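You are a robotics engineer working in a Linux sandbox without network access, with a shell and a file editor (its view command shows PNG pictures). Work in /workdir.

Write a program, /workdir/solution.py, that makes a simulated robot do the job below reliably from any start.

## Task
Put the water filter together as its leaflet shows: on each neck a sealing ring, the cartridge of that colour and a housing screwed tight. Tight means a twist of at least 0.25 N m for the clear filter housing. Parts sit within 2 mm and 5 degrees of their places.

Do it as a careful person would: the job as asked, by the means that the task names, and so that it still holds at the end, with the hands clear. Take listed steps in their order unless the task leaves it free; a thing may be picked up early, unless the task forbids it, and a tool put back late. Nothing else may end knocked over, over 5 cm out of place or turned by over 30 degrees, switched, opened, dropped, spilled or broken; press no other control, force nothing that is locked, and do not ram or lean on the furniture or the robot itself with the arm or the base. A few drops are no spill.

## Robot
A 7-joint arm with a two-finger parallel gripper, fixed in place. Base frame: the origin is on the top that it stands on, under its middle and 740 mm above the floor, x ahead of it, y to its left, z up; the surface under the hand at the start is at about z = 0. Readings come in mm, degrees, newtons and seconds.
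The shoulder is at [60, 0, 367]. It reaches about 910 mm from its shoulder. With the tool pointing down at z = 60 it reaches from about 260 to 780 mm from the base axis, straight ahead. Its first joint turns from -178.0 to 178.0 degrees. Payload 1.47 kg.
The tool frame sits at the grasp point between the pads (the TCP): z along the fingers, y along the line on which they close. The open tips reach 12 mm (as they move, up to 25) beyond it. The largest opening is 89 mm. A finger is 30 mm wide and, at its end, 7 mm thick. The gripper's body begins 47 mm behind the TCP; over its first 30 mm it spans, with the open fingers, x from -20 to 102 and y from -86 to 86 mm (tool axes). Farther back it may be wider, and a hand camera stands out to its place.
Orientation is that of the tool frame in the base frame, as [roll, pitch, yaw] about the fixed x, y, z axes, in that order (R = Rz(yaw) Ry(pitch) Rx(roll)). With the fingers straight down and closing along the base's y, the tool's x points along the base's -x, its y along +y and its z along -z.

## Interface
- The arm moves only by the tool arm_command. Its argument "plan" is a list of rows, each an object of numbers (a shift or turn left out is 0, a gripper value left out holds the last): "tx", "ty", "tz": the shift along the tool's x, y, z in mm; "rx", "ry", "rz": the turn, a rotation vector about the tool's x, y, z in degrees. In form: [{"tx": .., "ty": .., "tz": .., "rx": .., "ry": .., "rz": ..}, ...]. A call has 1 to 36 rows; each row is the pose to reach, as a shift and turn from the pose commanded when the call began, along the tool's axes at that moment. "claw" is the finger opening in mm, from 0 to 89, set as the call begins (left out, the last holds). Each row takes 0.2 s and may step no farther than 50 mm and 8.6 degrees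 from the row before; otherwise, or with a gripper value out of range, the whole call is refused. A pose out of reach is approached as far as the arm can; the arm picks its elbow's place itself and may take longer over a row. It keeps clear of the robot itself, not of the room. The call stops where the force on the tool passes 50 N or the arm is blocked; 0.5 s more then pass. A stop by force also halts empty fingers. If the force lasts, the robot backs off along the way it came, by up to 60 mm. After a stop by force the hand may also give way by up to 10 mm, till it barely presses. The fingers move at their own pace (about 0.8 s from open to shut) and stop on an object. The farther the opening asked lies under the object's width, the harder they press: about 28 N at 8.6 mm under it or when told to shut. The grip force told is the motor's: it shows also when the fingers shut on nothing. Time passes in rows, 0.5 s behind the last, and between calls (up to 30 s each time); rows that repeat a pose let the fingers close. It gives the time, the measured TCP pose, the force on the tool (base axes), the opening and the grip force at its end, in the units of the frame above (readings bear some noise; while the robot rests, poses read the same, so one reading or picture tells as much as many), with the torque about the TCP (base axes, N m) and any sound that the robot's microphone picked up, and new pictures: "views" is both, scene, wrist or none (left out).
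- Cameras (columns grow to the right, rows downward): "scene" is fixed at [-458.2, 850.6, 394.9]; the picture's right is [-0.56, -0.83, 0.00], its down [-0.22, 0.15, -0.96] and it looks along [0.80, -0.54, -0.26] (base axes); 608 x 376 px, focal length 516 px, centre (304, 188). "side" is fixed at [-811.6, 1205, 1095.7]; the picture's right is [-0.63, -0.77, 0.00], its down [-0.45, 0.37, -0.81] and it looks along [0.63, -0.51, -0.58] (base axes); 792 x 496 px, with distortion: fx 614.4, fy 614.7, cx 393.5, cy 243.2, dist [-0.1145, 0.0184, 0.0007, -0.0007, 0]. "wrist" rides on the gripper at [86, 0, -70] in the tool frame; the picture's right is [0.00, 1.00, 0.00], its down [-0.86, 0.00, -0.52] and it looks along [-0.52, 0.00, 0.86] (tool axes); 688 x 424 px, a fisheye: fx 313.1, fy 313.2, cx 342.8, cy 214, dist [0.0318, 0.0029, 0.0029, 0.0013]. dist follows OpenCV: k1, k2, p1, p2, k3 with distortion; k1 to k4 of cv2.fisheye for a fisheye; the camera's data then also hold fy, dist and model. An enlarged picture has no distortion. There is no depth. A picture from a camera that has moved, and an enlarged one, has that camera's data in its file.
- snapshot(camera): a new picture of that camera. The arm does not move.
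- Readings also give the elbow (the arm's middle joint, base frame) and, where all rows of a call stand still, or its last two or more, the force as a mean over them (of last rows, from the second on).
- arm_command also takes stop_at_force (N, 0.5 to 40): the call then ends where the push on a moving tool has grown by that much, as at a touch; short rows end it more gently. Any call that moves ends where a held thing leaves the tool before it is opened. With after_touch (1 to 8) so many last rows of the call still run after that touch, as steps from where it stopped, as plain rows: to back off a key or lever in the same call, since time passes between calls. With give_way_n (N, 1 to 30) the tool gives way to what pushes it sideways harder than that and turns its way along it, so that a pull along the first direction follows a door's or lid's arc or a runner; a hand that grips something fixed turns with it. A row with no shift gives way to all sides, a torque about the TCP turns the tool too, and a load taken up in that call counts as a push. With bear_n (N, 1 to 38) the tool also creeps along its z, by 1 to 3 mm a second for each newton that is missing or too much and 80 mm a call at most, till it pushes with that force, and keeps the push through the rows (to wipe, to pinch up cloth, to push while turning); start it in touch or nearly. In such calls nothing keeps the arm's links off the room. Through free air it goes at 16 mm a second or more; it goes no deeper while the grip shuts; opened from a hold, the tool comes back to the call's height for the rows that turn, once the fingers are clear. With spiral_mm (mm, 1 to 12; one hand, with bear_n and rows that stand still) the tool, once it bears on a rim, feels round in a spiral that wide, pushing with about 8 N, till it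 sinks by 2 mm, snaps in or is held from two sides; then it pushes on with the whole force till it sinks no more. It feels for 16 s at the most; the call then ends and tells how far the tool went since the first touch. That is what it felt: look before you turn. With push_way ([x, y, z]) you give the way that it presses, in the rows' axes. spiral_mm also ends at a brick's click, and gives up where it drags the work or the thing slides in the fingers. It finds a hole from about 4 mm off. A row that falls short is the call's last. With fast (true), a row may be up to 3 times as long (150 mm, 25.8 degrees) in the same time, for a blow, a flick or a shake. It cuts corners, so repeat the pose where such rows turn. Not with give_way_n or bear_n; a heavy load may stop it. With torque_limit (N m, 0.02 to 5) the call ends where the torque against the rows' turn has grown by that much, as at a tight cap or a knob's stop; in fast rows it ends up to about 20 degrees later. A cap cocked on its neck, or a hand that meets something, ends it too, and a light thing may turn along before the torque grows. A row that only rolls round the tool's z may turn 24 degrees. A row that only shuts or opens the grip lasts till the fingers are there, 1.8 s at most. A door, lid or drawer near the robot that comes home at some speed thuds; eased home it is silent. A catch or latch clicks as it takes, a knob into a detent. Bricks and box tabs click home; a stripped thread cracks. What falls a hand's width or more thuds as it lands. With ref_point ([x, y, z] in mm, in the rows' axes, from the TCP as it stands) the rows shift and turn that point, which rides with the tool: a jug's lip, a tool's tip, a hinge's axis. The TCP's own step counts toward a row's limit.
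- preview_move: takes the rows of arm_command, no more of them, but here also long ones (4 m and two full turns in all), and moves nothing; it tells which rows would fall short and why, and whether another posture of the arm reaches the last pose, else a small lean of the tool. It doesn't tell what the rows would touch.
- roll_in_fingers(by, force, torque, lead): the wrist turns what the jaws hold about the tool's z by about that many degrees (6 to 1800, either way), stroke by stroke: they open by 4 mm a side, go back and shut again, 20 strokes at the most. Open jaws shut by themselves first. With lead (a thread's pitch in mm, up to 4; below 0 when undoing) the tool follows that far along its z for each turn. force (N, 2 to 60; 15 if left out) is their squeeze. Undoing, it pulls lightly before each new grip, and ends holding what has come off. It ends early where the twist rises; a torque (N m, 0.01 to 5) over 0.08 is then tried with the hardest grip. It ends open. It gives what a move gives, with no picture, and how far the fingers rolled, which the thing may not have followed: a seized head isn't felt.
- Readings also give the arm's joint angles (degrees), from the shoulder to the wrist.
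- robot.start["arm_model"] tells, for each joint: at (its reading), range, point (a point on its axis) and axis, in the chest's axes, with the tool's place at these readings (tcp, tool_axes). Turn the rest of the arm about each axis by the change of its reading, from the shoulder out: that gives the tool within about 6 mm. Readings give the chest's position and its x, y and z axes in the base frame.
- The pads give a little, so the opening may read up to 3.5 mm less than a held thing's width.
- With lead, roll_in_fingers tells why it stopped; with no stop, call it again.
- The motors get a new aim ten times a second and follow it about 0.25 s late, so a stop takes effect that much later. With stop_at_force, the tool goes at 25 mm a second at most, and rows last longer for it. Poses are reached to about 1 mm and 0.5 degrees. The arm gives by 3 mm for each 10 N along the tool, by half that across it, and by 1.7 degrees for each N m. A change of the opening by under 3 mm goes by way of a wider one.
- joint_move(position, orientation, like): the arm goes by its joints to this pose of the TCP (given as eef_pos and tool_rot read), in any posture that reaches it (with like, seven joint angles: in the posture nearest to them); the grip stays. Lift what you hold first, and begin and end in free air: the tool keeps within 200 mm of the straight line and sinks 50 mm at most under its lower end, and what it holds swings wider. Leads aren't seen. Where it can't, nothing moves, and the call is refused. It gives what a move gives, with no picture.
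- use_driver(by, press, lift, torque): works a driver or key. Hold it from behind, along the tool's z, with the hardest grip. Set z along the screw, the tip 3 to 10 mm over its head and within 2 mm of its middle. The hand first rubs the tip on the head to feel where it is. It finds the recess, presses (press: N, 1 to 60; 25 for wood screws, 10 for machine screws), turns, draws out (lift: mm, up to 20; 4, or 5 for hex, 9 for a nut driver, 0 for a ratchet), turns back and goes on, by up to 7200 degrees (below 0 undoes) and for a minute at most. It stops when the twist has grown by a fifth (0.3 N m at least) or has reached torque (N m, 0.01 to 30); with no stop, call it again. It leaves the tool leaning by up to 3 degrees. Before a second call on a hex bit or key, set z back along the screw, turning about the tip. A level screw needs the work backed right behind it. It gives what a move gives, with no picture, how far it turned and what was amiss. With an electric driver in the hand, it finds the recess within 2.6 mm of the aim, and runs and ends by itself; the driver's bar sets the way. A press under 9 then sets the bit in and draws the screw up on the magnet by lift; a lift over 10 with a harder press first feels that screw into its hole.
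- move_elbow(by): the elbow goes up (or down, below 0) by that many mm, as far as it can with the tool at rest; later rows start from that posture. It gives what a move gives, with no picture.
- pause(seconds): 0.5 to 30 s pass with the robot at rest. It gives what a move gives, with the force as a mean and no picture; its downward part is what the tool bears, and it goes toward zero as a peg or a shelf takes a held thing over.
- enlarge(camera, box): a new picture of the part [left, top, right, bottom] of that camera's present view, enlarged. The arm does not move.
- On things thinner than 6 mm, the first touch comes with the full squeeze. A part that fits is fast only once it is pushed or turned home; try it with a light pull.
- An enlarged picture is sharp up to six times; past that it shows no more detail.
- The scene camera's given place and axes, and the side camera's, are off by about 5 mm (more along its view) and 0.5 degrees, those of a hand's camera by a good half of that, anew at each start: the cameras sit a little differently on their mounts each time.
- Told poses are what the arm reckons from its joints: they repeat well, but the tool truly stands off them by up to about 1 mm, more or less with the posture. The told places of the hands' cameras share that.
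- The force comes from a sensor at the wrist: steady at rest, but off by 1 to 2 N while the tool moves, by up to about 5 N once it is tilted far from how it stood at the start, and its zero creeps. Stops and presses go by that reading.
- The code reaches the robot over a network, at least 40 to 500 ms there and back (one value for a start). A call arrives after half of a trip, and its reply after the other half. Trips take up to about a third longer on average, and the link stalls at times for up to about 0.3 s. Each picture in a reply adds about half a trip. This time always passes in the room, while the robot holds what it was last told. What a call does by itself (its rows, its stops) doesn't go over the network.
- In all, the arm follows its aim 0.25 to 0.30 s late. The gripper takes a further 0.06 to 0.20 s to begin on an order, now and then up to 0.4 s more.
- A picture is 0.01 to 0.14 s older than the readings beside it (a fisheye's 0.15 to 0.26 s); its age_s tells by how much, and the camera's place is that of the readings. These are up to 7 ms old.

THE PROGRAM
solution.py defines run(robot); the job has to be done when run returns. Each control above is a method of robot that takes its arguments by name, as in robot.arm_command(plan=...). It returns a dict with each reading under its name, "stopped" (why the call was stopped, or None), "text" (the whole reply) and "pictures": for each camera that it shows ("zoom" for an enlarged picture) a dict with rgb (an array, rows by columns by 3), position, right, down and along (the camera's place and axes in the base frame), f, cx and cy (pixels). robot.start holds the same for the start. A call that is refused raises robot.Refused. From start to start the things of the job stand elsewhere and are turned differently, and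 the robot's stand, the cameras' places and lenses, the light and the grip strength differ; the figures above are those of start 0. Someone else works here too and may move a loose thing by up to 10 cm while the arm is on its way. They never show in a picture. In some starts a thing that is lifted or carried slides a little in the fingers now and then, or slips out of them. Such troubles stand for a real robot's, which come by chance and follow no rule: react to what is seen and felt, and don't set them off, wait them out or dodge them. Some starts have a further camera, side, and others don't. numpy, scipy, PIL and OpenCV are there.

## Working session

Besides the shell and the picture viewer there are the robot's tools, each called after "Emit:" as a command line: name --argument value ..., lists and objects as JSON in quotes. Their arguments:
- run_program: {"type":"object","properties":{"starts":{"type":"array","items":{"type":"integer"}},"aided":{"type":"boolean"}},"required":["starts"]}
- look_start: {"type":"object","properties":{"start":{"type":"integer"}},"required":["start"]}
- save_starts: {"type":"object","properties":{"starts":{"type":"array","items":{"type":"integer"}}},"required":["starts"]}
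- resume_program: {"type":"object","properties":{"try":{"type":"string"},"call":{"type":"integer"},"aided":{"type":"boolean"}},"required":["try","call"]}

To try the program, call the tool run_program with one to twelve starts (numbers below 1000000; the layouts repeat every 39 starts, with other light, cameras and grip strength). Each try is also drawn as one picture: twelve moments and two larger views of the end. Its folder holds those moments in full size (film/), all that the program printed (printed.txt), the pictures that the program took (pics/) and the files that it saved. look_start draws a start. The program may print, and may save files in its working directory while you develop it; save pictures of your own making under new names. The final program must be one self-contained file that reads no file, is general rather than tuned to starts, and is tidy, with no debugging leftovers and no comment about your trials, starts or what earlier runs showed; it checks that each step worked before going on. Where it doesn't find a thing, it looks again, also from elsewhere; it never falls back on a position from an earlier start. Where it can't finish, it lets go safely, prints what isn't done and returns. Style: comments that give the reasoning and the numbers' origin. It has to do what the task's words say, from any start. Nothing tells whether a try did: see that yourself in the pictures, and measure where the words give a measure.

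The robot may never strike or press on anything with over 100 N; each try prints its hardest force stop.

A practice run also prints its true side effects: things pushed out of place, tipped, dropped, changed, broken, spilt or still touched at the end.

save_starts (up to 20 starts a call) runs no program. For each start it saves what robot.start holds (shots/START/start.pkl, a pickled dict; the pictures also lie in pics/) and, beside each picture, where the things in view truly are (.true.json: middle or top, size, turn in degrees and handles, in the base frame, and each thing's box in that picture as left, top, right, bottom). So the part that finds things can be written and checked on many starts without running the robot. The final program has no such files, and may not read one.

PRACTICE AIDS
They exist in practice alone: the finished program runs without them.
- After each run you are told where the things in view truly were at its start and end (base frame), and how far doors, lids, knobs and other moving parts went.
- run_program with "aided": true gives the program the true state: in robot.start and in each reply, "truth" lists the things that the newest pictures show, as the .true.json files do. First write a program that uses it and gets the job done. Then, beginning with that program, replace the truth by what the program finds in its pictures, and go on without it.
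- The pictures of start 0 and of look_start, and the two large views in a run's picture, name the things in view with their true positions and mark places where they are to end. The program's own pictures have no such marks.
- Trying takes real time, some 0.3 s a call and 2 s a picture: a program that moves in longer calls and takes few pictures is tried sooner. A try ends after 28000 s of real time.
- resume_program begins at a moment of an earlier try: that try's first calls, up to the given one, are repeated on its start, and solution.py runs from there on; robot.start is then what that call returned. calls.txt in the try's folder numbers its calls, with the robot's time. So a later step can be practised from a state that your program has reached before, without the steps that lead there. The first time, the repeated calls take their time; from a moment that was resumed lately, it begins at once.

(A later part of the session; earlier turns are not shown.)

```bash
cd /workdir; cat src/9_job.py; cat dev_log.py
```

```text
# ---------------------------------------------------------------- the job

# Places of the board's frame to look at: the board and the table round it, then the table's outskirts.
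NEAR_SPOTS = ((-380, -130), (-380, 130), (-130, 100), (-130, -100), (120, -30), (150, 130), (370, 100), (370, -100))
FAR_SPOTS = ((480, 220), (480, -220), (250, -270), (0, -270), (-250, -270), (-500, -220), (-500, 220), (-20, 0))
# The task asks for 0.25 N m; a third more covers the wrist sensor's error.
TIGHT = 0.33
# A housing seats after three turns; it is given five at most.
MOST_TURNING = 1800
ATTEMPTS = 8


def roll_and_leave(pose, angle):
    """The path of a roll about the tool's z, and of drawing back from there."""
    path = [pose @ Pose(rot=turn(UP * part)) for part in range(10, angle + 1, 10)]
    return path + plunge(path[-1], -STAND_OFF)


class Job(Hand):
    """Finds the kit and fits its parts in the leaflet's order, checking each."""

    def __init__(self, robot):
        super().__init__(robot)
        self.labels = None
        self.surveyed = False
        # How many attempts have failed since a part was last fitted.
        self.failures = 0

    def missing(self, kind):
        return (1 if kind in COLOURS else 3) - sum(stack.count(kind) for stack in self.room.stacks)

    def find_table(self):
        """Finds the board, by which the table and the walls are known, turning the camera about if need be."""
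        views = [View(picture) for picture in self.robot.start["pictures"].values()]
        self.room.board = find_board(views)
        self.go(raised(self.aim, LEAFLET_HEIGHT + 55))
        for twist in (-120, -40, 40, 120):
            if self.room.board is None:
                self.follow(sweep(self.aim, Pose(self.aim.p, tool_down(bearing(self.aim.p - AXIS) + twist)), 30.0))
                views.append(self.snapshot())
                self.room.board = find_board(views)
        if self.room.board is None:
            raise Trouble("the parts board is not to be seen")

    def look_round(self, spots):
        targets = [self.room.board((x, y, 0)) for x, y in spots]
        if flat_distance(targets[-1], self.pose.p) < flat_distance(targets[0], self.pose.p):
            targets.reverse()
        views = []
        for target in targets:
            if self.face(target, 410, bearing(target - AXIS), (20, 5, -10, -25)):
                # Open fingers hide the least.
                self.open_to(89.0)
                views.append(self.snapshot())
        if not views:
            raise Trouble("the arm finds no way to look round")
        return views

    def find_fixtures(self, views):
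        room = self.room
        room.board = find_board(views, room.board) or room.board
        self.gain = white_balance(views, room.board)
        for view in views:
            view.gain = self.gain
        room.leaflet = find_leaflet(views, room.board) or room.leaflet
        room.napkin = find_napkin(views, room.board) or room.napkin
        base = find_base(views, room.board)
        if room.leaflet is None or (base or room.base) is None:
            raise Trouble("the filter base or the leaflet is not to be seen")
        # Close-ups tell the base's place far better, as long as it has stayed there.
        if base is not None and (room.base is None or flat_distance(base.p, room.base.p) > 10 or abs(wrap(base.yaw - room.base.yaw)) > 6):
            room.base = base.shifted(UP * (0.0 if room.base is None else room.base.p[2]))

    def neck_area(self, indices):
        return np.vstack([self.room.base(grid(NECK_X[index] + np.array([-25, 25]), (-48, 25), (DECK, RIM))) for index in indices])

    def base_views(self):
        middle = self.room.neck(1, 50)
        sides = bearing(middle - AXIS) + np.array([-110, 0, 110])
        if lean_and_twist(self.pose)[1] > 0:
            sides = sides[::-1]
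        level = min(map(len, self.room.stacks))
        area = np.vstack([self.neck_area(range(3))] + [self.room.neck(index, (RIM, 120, 150)[level]) for index in range(3)])
        return [self.close_up(area) for side in sides if self.face(middle, 215 + 35 * level, side)]

    def measure_base(self):
        """Finds the base's place anew, and gives the pictures."""
        views = self.base_views()
        base, quality = fit_base(views, self.room.base, self.room.parts())
        if quality < GOOD_FIT - 0.1:
            raise Trouble("the filter base could not be measured")
        self.room.base = base
        return views

    def calibrate(self):
        """Measures the base and, by turning the hand over it, the camera's true mount; reads the labels."""
        views = self.base_views()
        mount, base, quality = fit_mount(views, self.room.base) if len(views) > 1 else (None, None, 0.0)
        if quality < GOOD_FIT:
            self.room.base = None
            raise Trouble("the filter base could not be measured")
        self.mount, self.room.base = mount, base
        for view in views:
            view.correct(mount)
        self.labels = read_labels(views, base)

    def find_loose_parts(self, views):
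        """Lists the parts that are not fitted yet; True if all were seen clearly."""
        room = self.room
        room.unknown_height, room.loose = -np.inf, []
        for view in views:
            view.correct(self.mount)
        masks = [open_mask(view, room) for view in views]
        fitted, complete = room.parts(), True
        for kind in filter(self.missing, SIZE):
            found = [(part, match) for part, match in find_parts(views, masks, room, kind, 1 if kind in COLOURS else 3)
                     if all(other.kind != kind or np.linalg.norm(other.pose.p - part.pose.p) > 20 for other in fitted)]
            found = found[:self.missing(kind)]
            room.loose += [part for part, _ in found]
            complete &= sum(match > 0.55 for _, match in found) == self.missing(kind)
        return complete

    def survey(self, thorough):
        """Looks over the whole table and finds everything anew."""
        room = self.room
        if room.board is None:
            self.find_table()
        room.unknown_height, room.loose = max(room.unknown_height, OVER_PARTS), []
        views = self.look_round(NEAR_SPOTS + (FAR_SPOTS if thorough else ()))
        self.find_fixtures(views)
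        room.unknown_height = OVER_PARTS
        if self.labels is None:
            self.calibrate()
        else:
            with suppress(Trouble):
                self.measure_base()
        if not self.find_loose_parts(views) and not thorough:
            room.unknown_height = OVER_PARTS
            self.find_loose_parts(views + self.look_round(FAR_SPOTS))
        self.surveyed = True

    def over_neck(self, index, bottom, rot):
        return self.carrying(self.room.neck(index, bottom + self.held.length / 2), UP, rot)

    def carry_to(self, index, bottom):
        """Brings the held part over a neck, if possible with the camera on the labels' side."""
        kind = self.held.kind
        hand = hand_balls(CLEAR_WIDTH[kind])
        lowest = RIM if kind == "ring" else SEAT[kind]
        turns = [tool_down(self.room.base.yaw - 90 + side) for side in sorted(range(-165, 181, 15), key=abs)]
        goals = (self.over_neck(index, bottom, rot) for rot in turns
                 if self.room.clearance(placed(hand, self.over_neck(index, lowest, rot)), over_support=15.0) > 8)
        if self.travel(goals, lambda goal: straight(goal, goal.shifted(UP * (lowest - bottom - 4)), 10.0), 8) is None:
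            raise Trouble("there is no way to the neck")

    def align(self, index, bottom):
        """Lines the held part up with the neck. Both are measured in one picture, so the camera's errors cancel."""
        room = self.room
        for _ in range(3):
            nearby = [other for other in range(3) if abs(other - index) < 2]
            view = self.close_up(np.vstack([self.neck_area(nearby), self.held.moved(self.pose).outline_points()]))
            self.measure_held(view)
            if abs(angle_in_hand(self.held)) > 15:
                raise Trouble("the %s has turned in the fingers" % name_of(self.held.kind))
            base, quality = fit_base([view], room.base, room.parts() + [self.held.moved(self.pose)])
            if quality < GOOD_FIT - 0.1:
                raise Trouble("the filter base is not where it was")
            room.base = base
            goal = self.over_neck(index, bottom, self.aim.rot)
            near = np.linalg.norm(goal.p - self.pose.p) < 6
            self.go(goal, 15.0)
            if near:
                return
        raise Trouble("the %s does not stay put in the fingers" % name_of(self.held.kind))

    def held_bottom(self):
        return self.room.base.local(self.pose(self.held.end(-1)))[2]

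    def lower(self, index, deepest, force):
        """Lowers the held part onto the neck. A ring has only 0.7 mm of play: it comes down anew if the joints stick off the middle."""
        rot = self.aim.rot
        self.feel(self.over_neck(index, deepest, rot), force)
        for _ in range(2):
            if self.held.kind == "ring" and flat_distance(self.pose(self.held.pose.p), self.room.neck(index)) > 0.5:
                self.go(self.over_neck(index, RIM + 8, rot))
                self.feel(self.over_neck(index, deepest, rot), force)

    def place(self, index):
        """Puts the held part on a neck and lets go of it."""
        kind = self.held.kind
        # A housing has to pass over its cartridge.
        hover = DECK + SIZE["white"][1] + 14 if kind == "housing" else RIM + 20
        self.carry_to(index, hover)
        # A ring is let go at the rim, where the inner finger lands, and drops round the neck.
        # A cartridge sticks 9 mm short of home, and a housing rests on the thread 6 mm short.
        deepest, highest = {"ring": (RIM - 4, RIM + 4), "housing": (SEAT[kind], RIM - 3)}.get(kind, (SEAT[kind], RIM - 5))
        for again in (False, True):
            self.align(index, hover)
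            self.lower(index, deepest, 3.0 if kind == "ring" else 5.0)
            if again and kind != "ring" and highest < self.held_bottom() < RIM + 2:
                self.push_down(9.0, spiral_mm=3.0)
            if self.held_bottom() < highest:
                if kind in COLOURS:
                    self.push_down(15.0)
                return self.release()
            self.rejoin()
            self.go(self.aim.shifted(UP * (hover - self.held_bottom())), 12.0)
        raise Trouble("the %s does not go onto its neck" % name_of(kind))

    def come_over(self, part, index, height, sides, then=lambda pose: []):
        """Brings the empty hand over a part on its neck, the camera toward the first bearing of `sides` that leaves room.

        Gives the pose at `height` to go down to; the path `then(pose)` from there is clear too.
        """
        def work(above):
            return plunge(above) + then(above.shifted(-UP * STAND_OFF))

        balls = hand_balls(self.opening)
        goals = (Pose(self.room.neck(index, height + STAND_OFF), tool_down(side)) for side in sides)
        above = self.travel((goal for goal in goals if all(
            self.room.clearance(placed(balls, pose), but=part, over_support=10.0) > 4 for pose in work(goal))), work, 12)
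        if above is None:
            raise Trouble("something is in the hand's way at the neck")
        return above.shifted(-UP * STAND_OFF)

    def press_home(self, part, index):
        """Presses a cartridge down by its top, or a ring that hangs askew by its high side, the neck between the fingers."""
        opening, force = (45.0, 6.0) if part.kind == "ring" else (0.0, 20.0)
        self.open_to(opening)
        across = bearing(part.pose.z) + 90
        sides = sorted(across + np.arange(0, 360, 15), key=lambda side: abs(heading(side - across)[1]))
        self.feel(self.come_over(part, index, SEAT[part.kind] + part.length + tip_depth(opening) + 0.5, sides), 4.0)
        self.push_down(force)
        self.withdraw()

    def screw_tight(self, part, index):
        """Turns a housing till it is tight, by the tube just under its dome."""
        # The hand is wound back between short strokes, so that it keeps to the room that was checked.
        # Near the robot the whole wrist swings along and drags the base, so they are shorter still there.
        stroke = 180 if flat_distance(part.pose.p, AXIS) > 260 else 60
        # A stroke has to end before the last joint reads 120, so it begins with the hand twisted back by some 75 degrees.
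        sides = bearing(part.pose.p - AXIS) + np.array(sorted(range(-150, 151, 15), key=lambda twist: abs(twist - 80)))
        grip = None
        for _ in range(MOST_TURNING // stroke):
            if grip is None:
                self.open_to(CLEAR_WIDTH["housing"])
                grip = self.come_over(part, index, SEAT["housing"] + part.length - 9, sides, lambda pose: roll_and_leave(pose, stroke))
                if self.feel(grip, 5.0):
                    raise Trouble("the fingers met something on the way to the housing")
            self.take_reply(self.robot.roll_in_fingers(by=stroke, force=20, torque=TIGHT, lead=PITCH))
            if self.reply["stopped"]:
                break
            self.rejoin()
            back = straight(self.aim, Pose(np.r_[grip.p[:2], self.aim.p[2]], grip.rot), 10.0)
            # The elbow wanders a little with each stroke; if it has gone too far, the hand comes anew.
            if self.can_pass(self.kinematics.track(back + roll_and_leave(back[-1], stroke), self.joints)):
                self.follow(back)
            else:
                self.withdraw()
                grip = None
        stopped = self.reply["stopped"] or "it keeps turning"
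        self.withdraw()
        if "torque asked for" not in stopped:
            raise Trouble("the housing did not come tight: " + stopped)

    def sits_home(self, part, index):
        """Looks at a part on its neck. The task allows 2 mm and 5 degrees; a little is kept for the measuring."""
        def look(views):
            home = self.room.seated(part.kind, index)
            seen, quality = fit_part(views, home, self.room.parts(part) + self.room.necks(), (0.5, 0.5, 5, 3, 3, 3))
            return quality > GOOD_FIT and np.linalg.norm(seen.pose.p - home.pose.p) < 1.6 and seen.tilt < 4, quality

        sits, quality = look([self.close_up(self.room.seated(part.kind, index).outline_points())])
        # The base is loose. If the picture is unclear, or screwing may have dragged the base, it is measured anew.
        if not sits and (quality < GOOD_FIT or part.kind == "housing"):
            sits, _ = look(self.measure_base())
        return sits

    def is_on_neck(self, part, index):
        """Whether a part is far enough down on a neck to be pressed or screwed home; so low, it can't be far off the middle."""
        lower_end = self.room.base.local(part.end(-1)) - (NECK_X[index], 0, 0)
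        return np.hypot(*lower_end[:2]) < 10 and lower_end[2] < RIM - 2 and part.tilt < (30 if part.kind == "ring" else 8)

    def left_at(self, kind, index):
        return any(part.kind == kind and flat_distance(part.pose.p, self.room.neck(index)) < 30 for part in self.room.loose)

    def fit(self, kind, index):
        """Fits the nearest part of a kind on a neck; after two failures it takes another one."""
        room = self.room
        parts = sorted((part for part in room.loose if part.kind == kind), key=lambda part: flat_distance(part.pose.p, room.neck(index)))
        if not parts:
            raise Trouble("the %s is not to be seen" % name_of(kind))
        part = parts[0 if self.left_at(kind, index) else self.failures // 2 % len(parts)]
        for _ in range(2):
            self.examine(part)
            if not self.is_on_neck(part, index):
                self.fetch(part)
                part = self.place(index)
            elif kind != "housing":
                self.press_home(part, index)
            if kind == "housing":
                self.screw_tight(part, index)
            if self.sits_home(part, index):
                room.loose.remove(part)
                room.stacks[index].append(kind)
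                return
        raise Trouble("the %s does not sit home" % name_of(kind))

    def next_step(self):
        """The kind and the neck that are due: the leaflet has all rings first, then the cartridges, then the housings."""
        room = self.room
        level = min(map(len, room.stacks))
        steps = [(("ring", self.labels[index], "housing")[level], index) for index, stack in enumerate(room.stacks) if len(stack) == level]
        # A part that has been left at a neck is seen to first. After two failures another neck has its turn, which may make room.
        steps.sort(key=lambda step: not self.left_at(*step))
        return steps[self.failures // 2 % len(steps)]

    def assemble(self):
        while min(map(len, self.room.stacks)) < 3 and self.failures < ATTEMPTS:
            try:
                if not self.surveyed:
                    self.survey(thorough=self.failures > 1)
                self.fit(*self.next_step())
                self.failures = 0
            # The last three are what a fit to a hopeless picture raises.
            except (Trouble, self.robot.Refused, ValueError, IndexError, cv2.error) as trouble:
                print("Looking again, because", trouble)
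                self.failures, self.surveyed = self.failures + 1, False
                self.let_go()

    def finish(self):
        """Takes the hand well clear and tells what is not done."""
        with suppress(Trouble, self.robot.Refused):
            self.go(raised(self.aim, 300.0))
        for index, stack in enumerate(self.room.stacks):
            for name in ("ring", "cartridge", "housing")[len(stack):]:
                print("Not done: the %s of neck %d from the inlet" % (name, index + 1))
        if min(map(len, self.room.stacks)) == 3:
            print("The filter is put together.")


def run(robot):
    job = Job(robot)
    job.assemble()
    job.finish()


# ---- development tracing (not part of the final program)
import time as _time, pickle as _pickle, traceback as _tb
np.set_printoptions(suppress=True, precision=1, linewidth=200)
_J = []; _V = [0]; _T0 = _time.time(); _DEPTH = [0]; _N = [0]
def _fmt(o):
    if isinstance(o, Part): return '%s@%s/%s' % (o.kind, o.pose.p, np.round(o.pose.z * 57.3, 0))
    if isinstance(o, Pose): return 'P%s/y%.1f/l%.0f' % (o.p, o.yaw, min(angle_between(o.z, -UP), angle_between(o.z, UP)))
    if isinstance(o, (float, np.floating)): return '%.2f' % o
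    if isinstance(o, (tuple, list)): return '(' + ', '.join(map(_fmt, o[:6])) + ')'
    if isinstance(o, View): return 'V'
    if isinstance(o, (int, str, bool, type(None), np.ndarray, np.bool_)): return str(o)
    return '.'
def _log(*a):
    t = _J[0].reply['time'] if _J else 0
    with open('log.txt', 'a') as f: f.write('%4d %5.0f %4.0f ' % (_N[0], t, _time.time() - _T0) + ' ' * _DEPTH[0] + ' '.join(x if isinstance(x, str) else _fmt(x) for x in a) + '\n')
def _wrap(owner, name, args=0, enter=False, state=False):
    fn = globals()[name] if owner is None else getattr(owner, name)
    def w(*a, **k):
        shown = _fmt(list(a[1:1 + args])) if args else ''
        if enter: _log('>' + name, shown); _DEPTH[0] += 1
        try: r = fn(*a, **k)
        except Exception as e:
            if enter: _DEPTH[0] -= 1
            _log('!' + name, repr(e)[:200]); raise
        if enter: _DEPTH[0] -= 1
        if not enter or r is not None or state:
            j = _J[0] if _J else None
            _log(name, '' if enter else shown, '->', r, *(('|', j.pose, 'w%.1f' % j.opening, 'F', np.array(j.reply['force']), 'J', j.joints.round(), j.reply.get('stopped')) if state else ()))
        return r
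    if owner is None: globals()[name] = w
    else: setattr(owner, name, w)
for _n in ('find_base', 'find_leaflet', 'find_napkin', 'find_parts', 'fit_base', 'fit_mount', 'fit_part', 'bore_shade', 'read_labels'): _wrap(None, _n)
_mp = measure_part
def measure_part(*a):
    g = globals(); keep = g['fit_part']; g['fit_part'] = _FP
    try: r = _mp(*a)
    finally: g['fit_part'] = keep
    _log('measure_part', r); return r
_FP = fit_part.__closure__[[c.cell_contents.__class__.__name__ for c in fit_part.__closure__].index('function')].cell_contents
for _n in ('feel', 'push_down', 'claw'): _wrap(Arm, _n, 1, state=True)
_wrap(Pilot, 'travel', state=True); pass
for _n in ('examine', 'take', 'set_down', 'let_go', 'release'): _wrap(Hand, _n, 1, True)
for _n in ('survey', 'fit', 'place', 'align', 'screw_tight', 'press_home', 'sits_home'): _wrap(Job, _n, 2, True)
_mh = Hand.measure_held
def _measure_held(self, view):
    before = self.held; _mh(self, view); _log('held', before, '=>', self.held)
Hand.measure_held = _measure_held
def _plain(o):
    if isinstance(o, Pose): return ('P', o.p, o.rot)
    if isinstance(o, Part): return ('T', o.kind, _plain(o.pose))
    if isinstance(o, list): return [_plain(x) for x in o]
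    return o
def _object(o):
    if isinstance(o, tuple) and isinstance(o[0], str): return Pose(o[1], o[2]) if o[0] == 'P' else Part(o[1], _object(o[2]))
    if isinstance(o, list): return [_object(x) for x in o]
    return o
_ns = Job.next_step
def _next_step(self):
    state = {k: _plain(getattr(self, k)) for k in ('mount', 'gain', 'labels', 'aim', 'camera')}
    state['lens'] = dict(self.lens, rgb=self.lens['rgb'].shape)
    _pickle.dump((state, {k: _plain(v) for k, v in vars(self.room).items()}), open('state_%03d.pkl' % _N[0], 'wb'))
    return _ns(self)
Job.next_step = _next_step
_STATE = None; _LIMIT = 4500
def _make(robot):
    if _STATE is None: job = Job(_Robot(robot))
    else:
        import base64
        _N[0] = _STATE[0]; state, room = _pickle.loads(base64.b64decode(_STATE[1]))
        state['lens']['rgb'] = np.zeros(state['lens']['rgb'], np.uint8)
        proxy = _Robot(robot); proxy.start = dict(robot.start, pictures={'wrist': state['lens']})
        job = Job(proxy); job.surveyed = True
        for k, v in state.items(): setattr(job, k, _object(v))
        for k, v in room.items(): setattr(job.room, k, _object(v))
    _J.append(job); return job
class _Robot:
    def __init__(self, r): self._r = r; self.start = r.start; self.Refused = r.Refused
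    def __getattr__(self, n):
        fn = getattr(self._r, n)
        def w(**k):
            if _time.time() - _T0 > _LIMIT: raise KeyError('time is up')
            try: r = fn(**k)
            except self.Refused as e:
                _log('REFUSED', n, str(e)[:80], np.array(k.get('like', [])).round(), np.array(k.get('position', [])).round()); raise
            _N[0] += 1
            if n in ('roll_in_fingers', 'move_elbow', 'joint_move'): _log(n, np.array(r['eef_pos']), np.array(r['joint angles']).round(), np.array(r['torque']) * 100, r.get('fingers rolled'), r.get('strokes'), r.get('stopped'))
            elif n == 'arm_command' and r.get('stopped') and 'stop_at_force' not in k: _log('STOP', r['stopped'])
            elif n in ('enlarge', 'snapshot'): _log('pic', n)
            if 'sound' in r: _log('SOUND', str(r['sound']))
            return r
        return w
def run(robot):
    job = _make(robot)
    try:
        job.assemble(); job.finish()
    except Exception:
        _log(_tb.format_exc()); print(_tb.format_exc()[-600:])
    _log('end', job.room.stacks)
```

```bash
cd /workdir; ls runs/034_start55 | head -30; sed -n 312,324p runs/034_start55/calls.txt | cut -c1-700
```

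```text
calls.txt
film
film.png
log.txt
pics
printed.txt
solution.py
state_041.pkl
state_074.pkl
state_105.pkl
state_194.pkl
state_213.pkl
state_265.pkl
312 554.5 s arm_command
313 554.7 s enlarge
314 556.1 s arm_command
315 560.0 s arm_command
316 560.9 s arm_command
317 562.2 s arm_command
318 563.3 s arm_command
319 564.2 s arm_command
320 567.4 s arm_command
321 568.3 s arm_command
322 571.4 s arm_command
323 572.3 s arm_command
324 575.1 s arm_command
```

```bash
cd /workdir; cat resume.sh; cat build.sh; cat t_plan.py; cat t_dbg.py
```

```text
#!/bin/bash
# usage: ./resume.sh runs/NNN_startS CALL [extras]  -> builds solution.py with that state
cd /workdir; echo "_STATE = ($2, '$(base64 -w0 $1/state_$(printf %03d $2).pkl)')" > _state.py; shift; shift; ./build.sh dev_log.py _state.py "$@"
#!/bin/bash
# usage: ./build.sh [extra files appended]
cd /workdir; cat src/[0-9]*.py > core.py; cat core.py "$@" > solution.py; python3 -m py_compile solution.py
"""offline planner test: python3 t_plan.py [-v] [-r seed] layouts..."""
import sys,pickle,glob,json,time,traceback
import core
from core import *
np.set_printoptions(suppress=True,precision=0,linewidth=200)
def things(s):
    th={}
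    for f in glob.glob(f'shots/{s}/pics/*.true.json'):
        for t in json.load(open(f))['things']: th[(t['name'],tuple(t['centre']))]=t
    return list(th.values())
class Refused(Exception): pass
class Fake:
    Refused=Refused
    def __init__(s,start):
        s.start=start; s.K=Kinematics(start); s.j=np.array(start['joint angles']); s.cmd=Pose.read(start); s.w=88.8; s.grip=0; s.t=0; s.calls=0; s.lev=99; s.rolls=0; s.j7=0; s.refs=0; s.heldhops=0; s.hops=0; s.jump=0; s.short=0
    def reply(s,stopped=None):
        s.calls+=1; _,_,P=s.K.chain(s.j); pts=s.K.chain(s.j)[0]
        return {'eef_pos':P.p.tolist(),'tool_rot':Rotation.from_matrix(P.rot).as_euler('xyz',degrees=True).tolist(),'joint angles':s.j.tolist(),'gripper_width':s.w,'grasp_force':0,'stopped':stopped,'time':s.t,'elbow':pts[3],'force':[0,0,0]}
    def poses(s,plan): return [s.cmd@Pose((r['tx'],r['ty'],r['tz']),turn((r['rx'],r['ry'],r['rz']))) for r in plan]
    def run(s,poses):
        for P in poses:
            j=s.K.solve(P,s.j)
            if j is None: s.short+=1; s.cmd=s.K.chain(s.j)[2]; return
            s.jump=max(s.jump,np.abs(j-s.j)[:6].max()); s.j=j; s.cmd=P; s.lev=min(s.lev,s.K.leverage(j)); s.t+=.2
            if V and s.K.leverage(j)<19: print('      LOW %.0f'%s.K.leverage(j),[f.name for f in traceback.extract_stack()[3:-2]],P.p,j)
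    def arm_command(s,plan,claw=None,**k):
        if claw is not None: s.w=max(claw,s.grip if claw==0 else 0); s.t+=1
        s.run(s.poses(plan)); s.t+=.5; return s.reply()
    def preview_move(s,plan): return {'text':'ok' if s.K.track(s.poses(plan),s.j) else 'fall short'}
    def joint_move(s,position,orientation,like):
        like=np.array(like); u=np.random.default_rng(np.abs(np.round(like[:6]/14)+50).astype(int)).random(); v=np.random.default_rng(np.abs(like*100).astype(int)).random()
        bad=s.K.chain(like)[0][3][1]>60 and like[1]<-28; odd=like[5]<-10
        if v<((1 if u<.25 else .7 if u<.6 else .1) if bad else (1 if u<.06 else .5 if u<.2 else 0) if odd else (1 if u<.01 else .02)): s.refs+=1; raise Refused('no way')
        P,J=s.K.jacobian(like); n=np.linalg.svd(J)[2][-1]
        j=s.K.solve(P,like+n*.055*(n@(s.K.limits.mean(1)-like)))
        s.j=like if j is None else j; s.cmd=s.K.chain(s.j)[2]; s.t+=1.5; s.hops+=1; s.heldhops+=s.job.held is not None; return s.reply()
    def roll_in_fingers(s,by,**k):
        if s.j[6]+by>125: s.j7+=1
        s.rolls+=by; s.run([s.cmd@Pose(rot=turn(UP*a)) for a in range(12,by+1,12)]); s.t+=8; s.w=72
        return s.reply('torque asked for' if s.rolls%1080==0 else None)
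V='-v' in sys.argv; FLIP=-90 if '-f' in sys.argv else 90
class Sim(Job):
    def close_up(self,*a): self.pics+=1; return None
    def snapshot(self): self.pics+=1; return View(self.lens)
    def measure_held(self,view): pass
    def take(self,part,grips):
        self.robot.grip=GRIP_WIDTH[part.kind]; r=super().take(part,grips); self.robot.grip=0
        if V and r: print('   took',part.kind,part.pose.p,'angle %.0f'%angle_in_hand(self.held),self.joints)
        return r
    def set_down(self):
        self.sets+=1; p=super().set_down(); p.pose=resting(p,self.room).pose
        if V: print('   set',p.kind,p.pose.p,p.pose.z*57,self.joints)
        return p
    def sits_home(self,part,index): return True
    def travel(self,goals,work=lambda g:[],choice=4):
        t=time.time(); h=self.robot.hops; r=super().travel(goals,work,choice)
        if V and (r is None or self.robot.hops>h or time.time()-t>3): print('     travel',sys._getframe(1).f_code.co_name,None if r is None else r.p,'hops',self.robot.hops-h,self.joints,'%.1fs'%(time.time()-t))
        if r is None and sys._getframe(1).f_code.co_name=='face': self.blind+=1
        self.detours+=self.robot.hops>h
        return r
core.measure_part=lambda views,part,b,room:(part,1.0)
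core.fit_part=lambda views,part,*a,**k:(part,1.0)
core.fit_base=lambda views,base,*a:(base,1.0)
core.upside_down=lambda v,p:False
def layout(s,job,rng,shake):
    T=things(s); rings=[t for t in T if 'ring' in t['name']]; y=rings[0]['yaw']+180
    r=np.array([t['centre'] for t in rings]); B=Pose.flat(*(r.mean(0)[:2]+215*heading(y)[:2]),y)
    if len(rings)!=3 or B.local(AXIS)[1]>0:
        b=[t for t in T if 'board' in t['name']][0]; B=Pose.flat(*b['centre'][:2],b['yaw'])
    room=job.room; room.board=B; base=B@Pose((-15,-60,0))
    L=[t for t in T if 'leaflet' in t['name']]
    leaf=(Pose.flat(*L[0]['centre'][:2],L[0]['yaw']) if L else B@Pose((50,275,0)))@Pose((0,-91,0))
    N=[t for t in T if 'napkin' in t['name']]; nap=(np.r_[N[0]['centre'][:2],0],110.) if N else None
    parts=[Part('ring',B@Pose((-215,v,22))) for v in (-95,0,95)]
    for t in T:
        k='housing' if 'housing' in t['name'] else t['name'].split()[0] if 'cartridge' in t['name'] else None
        if k: parts.append(Part(k,Pose.along(t['centre'],heading(t['yaw']+FLIP) if t['tilt']>45 else UP)))
    if not L:
        def gap(u):
            room.leaflet=B@Pose((u,184,0)); return min(30,min(room.fixture_distance(p.outline_points()).min() for p in parts))
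        room.unknown_height=-np.inf; leaf=B@Pose((max((50,20,80,-11,110),key=gap),184,0)); room.leaflet=None; room.unknown_height=LEAFLET_HEIGHT
    return base,leaf,nap,parts
def one(s,seed):
    rng=np.random.default_rng(seed); st=pickle.load(open(f'shots/{s}/start.pkl','rb')); R=Fake(st); job=Sim(R); R.job=job; job.pics=job.sets=job.blind=job.detours=0
    base,leaf,nap,parts=layout(s,job,rng,0); room=job.room; t0=time.time(); note=''
    try:
        job.go(raised(job.aim,320)); job.look_round(NEAR_SPOTS)
        room.base,room.leaflet,room.napkin=base,leaf,nap; room.unknown_height=OVER_PARTS
        nb=len(job.base_views()); job.labels=COLOURS; room.unknown_height=-np.inf; room.loose=parts
        if nb<3: note+=' baseviews%d'%nb
        if seed:
            for p in parts:
                if rng.random()<.4:
                    for _ in range(30):
                        q=Part(p.kind,p.pose.shifted(heading(rng.uniform(0,360))*rng.uniform(30,100)))
                        if seed%2==0 and q.kind!='ring': q.pose=Pose.along(q.pose.p,heading(rng.uniform(0,360)))
                        q=resting(q,room); pts=q.outline_points()
                        if room.clearance(np.c_[pts,np.zeros(len(pts))],but=p,over_support=10)>9 and np.ptp(room.floor(pts))==0 and room.floor(pts)[0]<DECK and (np.abs(room.board.local(q.pose.p)[:2])<TABLE_HALF-40).all(): p.pose=q.pose; break
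        while min(map(len,room.stacks))<3:
            k,i=job.next_step()
            if not any(p.kind==k for p in room.loose): room.stacks[i].append(k); note+=' no-'+k; continue
            if V: print('fit',k,i)
            try: job.fit(k,i)
            except Trouble as e:
                p=min((p for p in room.loose if p.kind==k),key=lambda p:flat_distance(p.pose.p,room.neck(i)),default=None)
                note+=' FAIL[%s %d: %s %s]'%(k,i,e,None if p is None else (p.pose.p,p.pose.z*57,round(flat_distance(p.pose.p,AXIS))))
                if job.held is None and p is not None: room.loose.remove(p)
                job.held=None; room.stacks[i].append(k); job.let_go()
    except Exception: note+=traceback.format_exc()[-500:]
    if R.j7: note+=' J7x%d'%R.j7
    print(s,seed,'t%.0f calls %d pics %d sets %d blind %d detours %d hops %d/%d ref %d/%d lev %.0f jump %.0f short %d cpu %.0f'%(R.t,R.calls,job.pics,job.sets,job.blind,job.detours,R.hops,R.heldhops,R.refs,len(job.refused),R.lev,R.jump,R.short,time.time()-t0),note,flush=True)
if __name__=='__main__':
    a=[x for x in sys.argv[1:] if x not in ('-v','-f')]; seed=0
    if a and a[0]=='-r': seed=int(a[1]); a=a[2:]
    for s in map(int,a): one(s,seed)
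import sys; sys.argv=sys.argv[:1]
from t_plan import *
def setup(s,j,held=None,w=24):
    st=pickle.load(open(f'shots/{s}/start.pkl','rb')); R=Fake(st); job=Sim(R); R.job=job; job.pics=job.sets=job.blind=job.detours=0
    base,leaf,nap,parts=layout(s,job,np.random.default_rng(0),0); room=job.room
    room.base,room.leaflet,room.napkin=base,leaf,nap; room.unknown_height=-np.inf; room.loose=parts
    R.j=np.array(j,float); R.cmd=R.K.chain(R.j)[2]; R.w=w; job.reply=R.reply(); job.aim=R.cmd; return job
if __name__=='__main__':
  for j in ([-38,-45,-79,169,-69,48,142],[58,-35,-98,165,-77,36,-8]):
    job=setup(21,j); K=job.kinematics; print(job.aim.p,job.link_gap(job.joints),K.leverage(job.joints))
    jj=job.joints
    for P in straight(job.aim,raised(job.aim,300),20):
        jj=K.solve(P,jj)
        if jj is None: print('none'); break
        print(P.p,jj,round(K.leverage(jj)),round(job.link_gap(jj)),round(job.gap(P)),K.chain(jj)[0][3])
def load(run,call,j,w=44):
    s=int(run.split('start')[1])%39; job=setup(s,j,w=w)
    def ob(o):
        if isinstance(o, tuple) and isinstance(o[0], str): return Pose(o[1], o[2]) if o[0] == 'P' else Part(o[1], ob(o[2]))
        if isinstance(o, list): return [ob(x) for x in o]
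        return o
    state,room=pickle.load(open('runs/%s/state_%03d.pkl'%(run,call),'rb'))
    for k,v in room.items(): setattr(job.room,k,ob(v))
    job.labels=state['labels']; return job
```

```bash
cd /workdir; grep -v "fit_part\|pic " runs/034_start41/log.txt | cut -c1-230 | awk '$1>=380 && $1<=470'
```

```text
 380   596  840  travel  -> P[ 179.9 -326.4  293.7]/y-69.8/l10 | P[ 180.2 -325.8  293.3]/y-69.9/l10 w88.7 F [ 0.3 -0.4 -0.3] J [-103.  -16.   31.  135.    8.   68.   -7.] None
 383   599  845  joint_move [ 299.6 -242.3  296.8] [-67. -16.  21. 136.   5.  69.  -5.] [11.  8.  0.] None None None
 384   600  846  joint_move [ 371.8 -119.8  296.9] [-31. -17.   9. 138.   2.  69.  -2.] [15.  3. -2.] None None None
 385   602  848  joint_move [386.8  20.1 293.3] [  3. -17.   0. 139.   0.  69.  -0.] [13.  7. -3.] None None None
 387   605  849  travel  -> P[386.7  19.7 293.7]/y3.5/l10 | P[386.7  19.9 294.7]/y3.5/l10 w88.7 F [ 0.5 -0.7 -0.1] J [  3. -17.   0. 139.   0.  69.  -0.] None
 390   608  852  travel  -> P[ 445.1 -143.5  314.9]/y-20.4/l5 | P[ 443.9 -144.3  315. ]/y-20.7/l5 w88.7 F [ 0.3 -0.6 -0.6] J [ -9. -14. -11. 135.  -4.  54.   3.] None
 393   611  856  travel  -> P[563.4  23.4 314.6]/y2.7/l20 | P[563.1  22.8 314.7]/y2.4/l20 w88.7 F [-0.1 -0.5  0. ] J [  3.  -5.  -0. 132.   0.  33.   0.] None
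 396   614  860  travel  -> P[385.9 188.6 314.6]/y30.1/l20 | P[385.9 188.5 314.5]/y29.8/l20 w88.7 F [ 0.3 -0.5 -0.3] J [ 21. -32.  10. 155.   8.  37.  -6.] None
 397   614  864  find_leaflet  -> P[ 352.9 -311.     0. ]/y-134.5/l0
 397   614  864  find_napkin  -> ([576.7 229.2   0. ], 127.63)
 397   614  865  find_base  -> P[210.9 -96.8   0. ]/y-134.5/l0
 399   624  872  travel  -> P[261.6 -51.  159.5]/y-138.0/l30 | P[262.2 -50.9 159.9]/y-137.9/l30 w88.7 F [ 0.5 -0.8 -0.4] J [-39. -17.  45. 163.  -8.  54. 147.] None
 402   629  877  travel  -> P[ 233.7 -112.8  176.6]/y-33.0/l15 | P[ 233.8 -113.1  177.2]/y-32.9/l15 w88.7 F [ 0.2 -0.6 -0.1] J [-26. -25.  -8. 166.  -4.  54.   3.] None
 405   634  882  travel  -> P[ 208.  -136.2  173.7]/y87.0/l15 | P[ 207.7 -136.2  173.5]/y87.1/l15 w88.7 F [ 0.2 -0.3 -0.3] J [ -14.  -40.  -47.  171.  -23.   53. -121.] None
 406   634  884  fit_base  -> (P[210.  -97.7   0.2]/y-135.4/l0, 0.90)
 406   634  887  find_parts  -> ((ring@[  71.2 -348.9   11.8]/[ 2.  2. 57.], 0.66), (ring@[278.4 -54.4  50.4]/[-10.  24. -51.], 0.65), (ring@[211.4 -95.9  40. ]/[ 2. -4. 57.], 0.63))
 406   634  890  find_parts  -> ((housing@[376.  -68.3  59.4]/[ 1. -1. 57.], 0.78), (housing@[551.5 -27.4  60.1]/[ 1. -2. 57.], 0.72), (housing@[351.  163.5  60.8]/[ 0. -0. 57.], 0.71))
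 406   634  890  find_parts  -> ((white@[ 246.9 -262.9   55. ]/[-0. -0. 57.], 0.83))
 406   634  891  find_parts  -> ((black@[ 205.6 -381.6   55.1]/[ 2. -1. 57.], 0.70))
 406   634  892  find_parts  -> ((orange@[-138.2 -292.8   39. ]/[-1.  0. 57.], 0.76))
 406   634  892 >fit (ring, 2)
 406   634  892  >examine (ring@[  71.2 -348.9   11.8]/[ 2.  2. 57.])
 408   648  899   travel  -> P[  65.8 -343.9  136.5]/y-43.2/l0 | P[  64.8 -343.8  136.4]/y-43.2/l0 w88.7 F [ 0.4 -0.8 -0.2] J [-43.  -0. -47. 155.   0.  25. -46.] None
 411   653  905   travel  -> P[  76.2 -343.6  136.5]/y-133.2/l0 | P[  75.7 -343.2  136.2]/y-133.1/l0 w88.7 F [ 0.1 -0.8  0.2] J [-48.  -0. -40. 155.  -1.  25.  46.] None
 412   653  906   measure_part (ring@[  71.5 -348.9   14. ]/[ 0. -0. 57.], 1.00)
 412   653  907  >take (ring@[  71.5 -348.9   14. ]/[ 0. -0. 57.])
 413   655  908   claw (24.00) -> None | P[  75.7 -343.2  136.2]/y-133.2/l0 w23.6 F [ 0.5 -0.7 -0.3] J [-48.  -0. -40. 155.  -1.  25.  46.] None
 415   660  912   travel  -> P[  86.5 -333.8   87. ]/y-45.0/l0 | P[  86.1 -333.4   87.1]/y-45.2/l0 w23.6 F [ 0.6 -0.4  0.4] J [-58.  11. -24. 156.  16.  15. -52.] None
 418   666  919   feel (P[  86.4 -333.6   36.1]/y-45.0/l0) -> True | P[  86.7 -333.9   37.4]/y-45.2/l0 w23.6 F [ 0.5 -1.1  0.1] J [-71.  22.  -8. 153.  30.   6. -63.] stopped in row 19: the force on the tool changed by as much as 
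 420   668  925   claw (0.00) -> None | P[  86.7 -333.9   37.6]/y-45.2/l0 w11.2 F [ 0.4 -1.   0.8] J [-70.  22.  -8. 153.  30.   6. -63.] None
 420   668  925  take  -> True
 420   668  925  >place (2)
 422   677  948   joint_move [ 209.3 -403.1  237.3] [-78.  -9.   7. 148.  24.  25. -26.] [12.  2.  2.] None None None
 423   678  951   joint_move [ 232.5 -415.1  173.2] [-105.    9.   46.  148.   66.   -5.  -26.] [10.  1.  2.] None None None
 423   680  952   REFUSED joint_move it found no way there; nothing moved [-135.   27.   89.  149.  104.  -36.  -24.] [ 200. -329.  171.]
 423   680  952   REFUSED joint_move it found no way there; nothing moved [-135.   26.   87.  147.  105.  -35.  -24.] [ 202. -340.  173.]
 424   680  955   joint_move [ 220.1 -321.2  170.6] [-134.   26.   91.  150.  102.  -35.  -26.] [12.  1.  1.] None None None
 425   682  959   joint_move [ 155.2 -177.7  277.2] [-159.   47.  128.  149.  142.  -69.  -20.] [12.  3.  1.] None None None
 427   687  964   travel  -> P[ 154.9 -178.   101.2]/y-165.4/l0 | P[ 155.5 -178.2  101.6]/y-165.6/l0 w11.2 F [ 0.3 -0.7 -0.2] J [-126.   22.   80.  160.  124.  -27.   -8.] None
 427   687  964   >align (2, 76.00)
 428   687  966    held ring@[ 0.  21.3 23. ]/[  0.   0. -57.] => ring@[ 0.6 21.8 23.3]/[ -1.  -1. -57.]
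 428   687  966    fit_base  -> (P[211.5 -98.7   0.2]/y-135.4/l0, 0.84)
 430   692  973   feel (P[ 156.7 -179.1   77.7]/y-165.5/l1) -> True | P[ 156.2 -179.1   81.3]/y-165.7/l1 w11.2 F [ 0.6 -0.9  0.5] J [-112.   19.   67.  162.  117.  -20.    0.] stopped in row 11: the force on the tool changed by as
 430   692  973   >release ()
 431   693  975    claw (24.00) -> None | P[ 156.1 -179.1   81.2]/y-165.7/l1 w23.9 F [ 0.2 -0.7 -0.3] J [-112.   19.   67.  162.  117.  -20.    0.] None
 432   695  976   release  -> ring@[ 150.6 -158.4   57.7]/[-0.  0. 57.]
 432   695  976  place  -> ring@[ 150.6 -158.4   57.7]/[-0.  0. 57.]
 432   695  976  >sits_home (ring@[ 150.6 -158.4   57.7]/[-0.  0. 57.], 2)
 433   695  978  sits_home  -> True
 433   695  978 >fit (ring, 0)
 433   695  978  >examine (ring@[278.4 -54.4  50.4]/[-10.  24. -51.])
 435   701  983   travel  -> P[274.6 -48.1 175.2]/y-59.0/l0 | P[274.2 -48.1 175.5]/y-58.8/l0 w23.9 F [-0.1 -0.7 -0.7] J [-97.  39. 105. 155. 128. -51. -70.] None
 438   705  988   travel  -> P[272.1 -58.2 175.2]/y31.0/l0 | P[272.3 -58.  175.8]/y31.1/l0 w23.9 F [ 0.3 -0.8 -0.5] J [ -93.   64.  104.  158.  113.  -71. -147.] None
 439   705  990   measure_part (ring@[278.4 -55.   53.1]/[ -8.  22. -52.], 0.99)
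 439   705  990  >take (ring@[278.4 -55.   53.1]/[  8. -22.  52.])
 441   710  993   travel  -> P[289.1 -36.8 131.7]/y-30.0/l0 | P[288.9 -37.1 132.1]/y-29.9/l0 w23.9 F [ 0.3 -0.8 -0.1] J [-82.  46.  91. 156. 113. -51. -84.] None
 444   716  999   feel (P[288.9 -36.7  80.6]/y-30.0/l0) -> True | P[289.6 -36.4  81.4]/y-29.9/l0 w23.9 F [ 0.2 -0.9  0.4] J [-70.  43.  76. 158. 100. -42. -73.] stopped in row 19: the force on the tool changed by as much as was as
 446   719 1006   claw (0.00) -> None | P[290.9 -36.2  82.5]/y-29.9/l0 w7.6 F [1.8 0.  2.8] J [-71.  43.  76. 158. 100. -42. -73.] None
 447   721 1012   feel (P[289.6 -36.4  93.6]/y-29.9/l0) -> False | P[288.9 -36.6  94. ]/y-29.9/l0 w7.2 F [ 0.  -0.6 -0.6] J [-74.  43.  80. 158. 104. -43. -76.] None
 447   721 1012  take  -> True
 447   721 1012  >place (0)
 449   729 1026   travel  -> P[273.7 -61.6  99.9]/y164.6/l19 | P[273.3 -61.5  99.9]/y164.8/l19 w6.8 F [0.8 0.5 0.4] J [-50.  34.  42. 134. 150. -44.  32.] None
 449   729 1026   >align (0, 76.00)
 450   729 1029    held ring@[ 0.  21.3 23. ]/[ 19.   0. -54.] => ring@[-2.2 20.7 14.8]/[ 36.   0. -45.]
 450   729 1029   !align Trouble('the ring has turned in the fingers')
 450   729 1029  !place Trouble('the ring has turned in the fingers')
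 450   729 1029 !fit Trouble('the ring has turned in the fingers')
 450   729 1029 >let_go ()
 450   729 1029  >set_down ()
 450   729 1030   travel  -> None | P[273.3 -61.5  99.9]/y164.8/l19 w6.8 F [0.8 0.5 0.4] J [-50.  34.  42. 134. 150. -44.  32.] None
 452   738 1054   joint_move [ 312.  -334.5  210.9] [-78.  10.  38. 129. 141. -27.  16.] [11. -2.  2.] None None None
 452   740 1055   REFUSED joint_move it found no way there; nothing moved [-96.   9.  29. 129. 107.   9.  24.] [ 252. -516.  257.]
 453   740 1058   joint_move [ 251.  -533.5  281.1] [-97.   8.  29. 127. 107.  11.  25.] [7. 3. 2.] None None None
 454   742 1061   joint_move [ 139.1 -526.2  276. ] [-110.    8.   16.  128.   74.   45.   31.] [ 4. -3.  4.] None None None
 455   744 1064   joint_move [   7.  -371.9  266.7] [-122.    7.   -1.  127.   42.   82.   38.] [ 6. -3.  7.] None None None
 457   748 1069   travel  -> P[   7.4 -372.    66.8]/y180.0/l51 | P[   7.4 -372.4   66.6]/y179.9/l51 w6.8 F [-0.2 -0.1  0.3] J [-121.   35.    1.  125.   49.   62.   19.] None
 458   748 1074   held ring@[-2.2 20.7 14.8]/[ 36.   0. -45.] => ring@[-7.9 20.  22.3]/[ 20.   0. -54.]
 459   748 1080   STOP stopped in row 4: the force on the tool passed its limit at 50 N (the readings are from after the stop); the commanded pose is now the measured one
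 459   754 1080  !set_down Trouble('the arm did not arrive: stopped in row 4: the force on the tool passed its limit at 50 N (the readings are from after the stop); the commanded pose is now the measured one')
 460   754 1082  feel (P[  -2.9 -373.8   35.8]/y-178.9/l67) -> True | P[  -2.7 -373.7   67. ]/y-179.0/l67 w6.8 F [-0.3 -0.5  1. ] J [-129.   47.    3.  113.   48.   78.   16.] stopped in row 1: the force on the tool changed by as 
 460   754 1082  >release ()
 461   756 1084   claw (24.00) -> None | P[  -2.8 -373.7   66.8]/y-179.1/l67 w23.9 F [-0.1 -0.6 -0.1] J [-129.   47.    3.  113.   48.   78.   16.] None
 462   758 1085  release  -> ring@[  21.  -353.7   65.5]/[-57.   0.   2.]
 462   758 1085 >survey ()
 464   763 1089  travel  -> P[-105.6 -377.7  314.9]/y-113.7/l5 | P[-105.3 -378.1  315.5]/y-113.7/l5 w23.9 F [ 0.  -0.7 -0.3] J [-123.  -14.    9.  134.    2.   54.   -2.] None
 465   764 1091  claw (89.00) -> None | P[-105.3 -378.2  315.4]/y-113.7/l5 w88.7 F [ 0.2 -0.8 -0.2] J [-123.  -14.    9.  134.    2.   54.   -2.] None
 468   767 1095  travel  -> P[  52.9 -439.5  314.6]/y-90.9/l20 | P[  53.2 -439.4  314.5]/y-90.8/l20 w88.7 F [ 0.1 -0.6  0. ] J [-109.  -18.   18.  144.   10.   34.   -7.] None
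```

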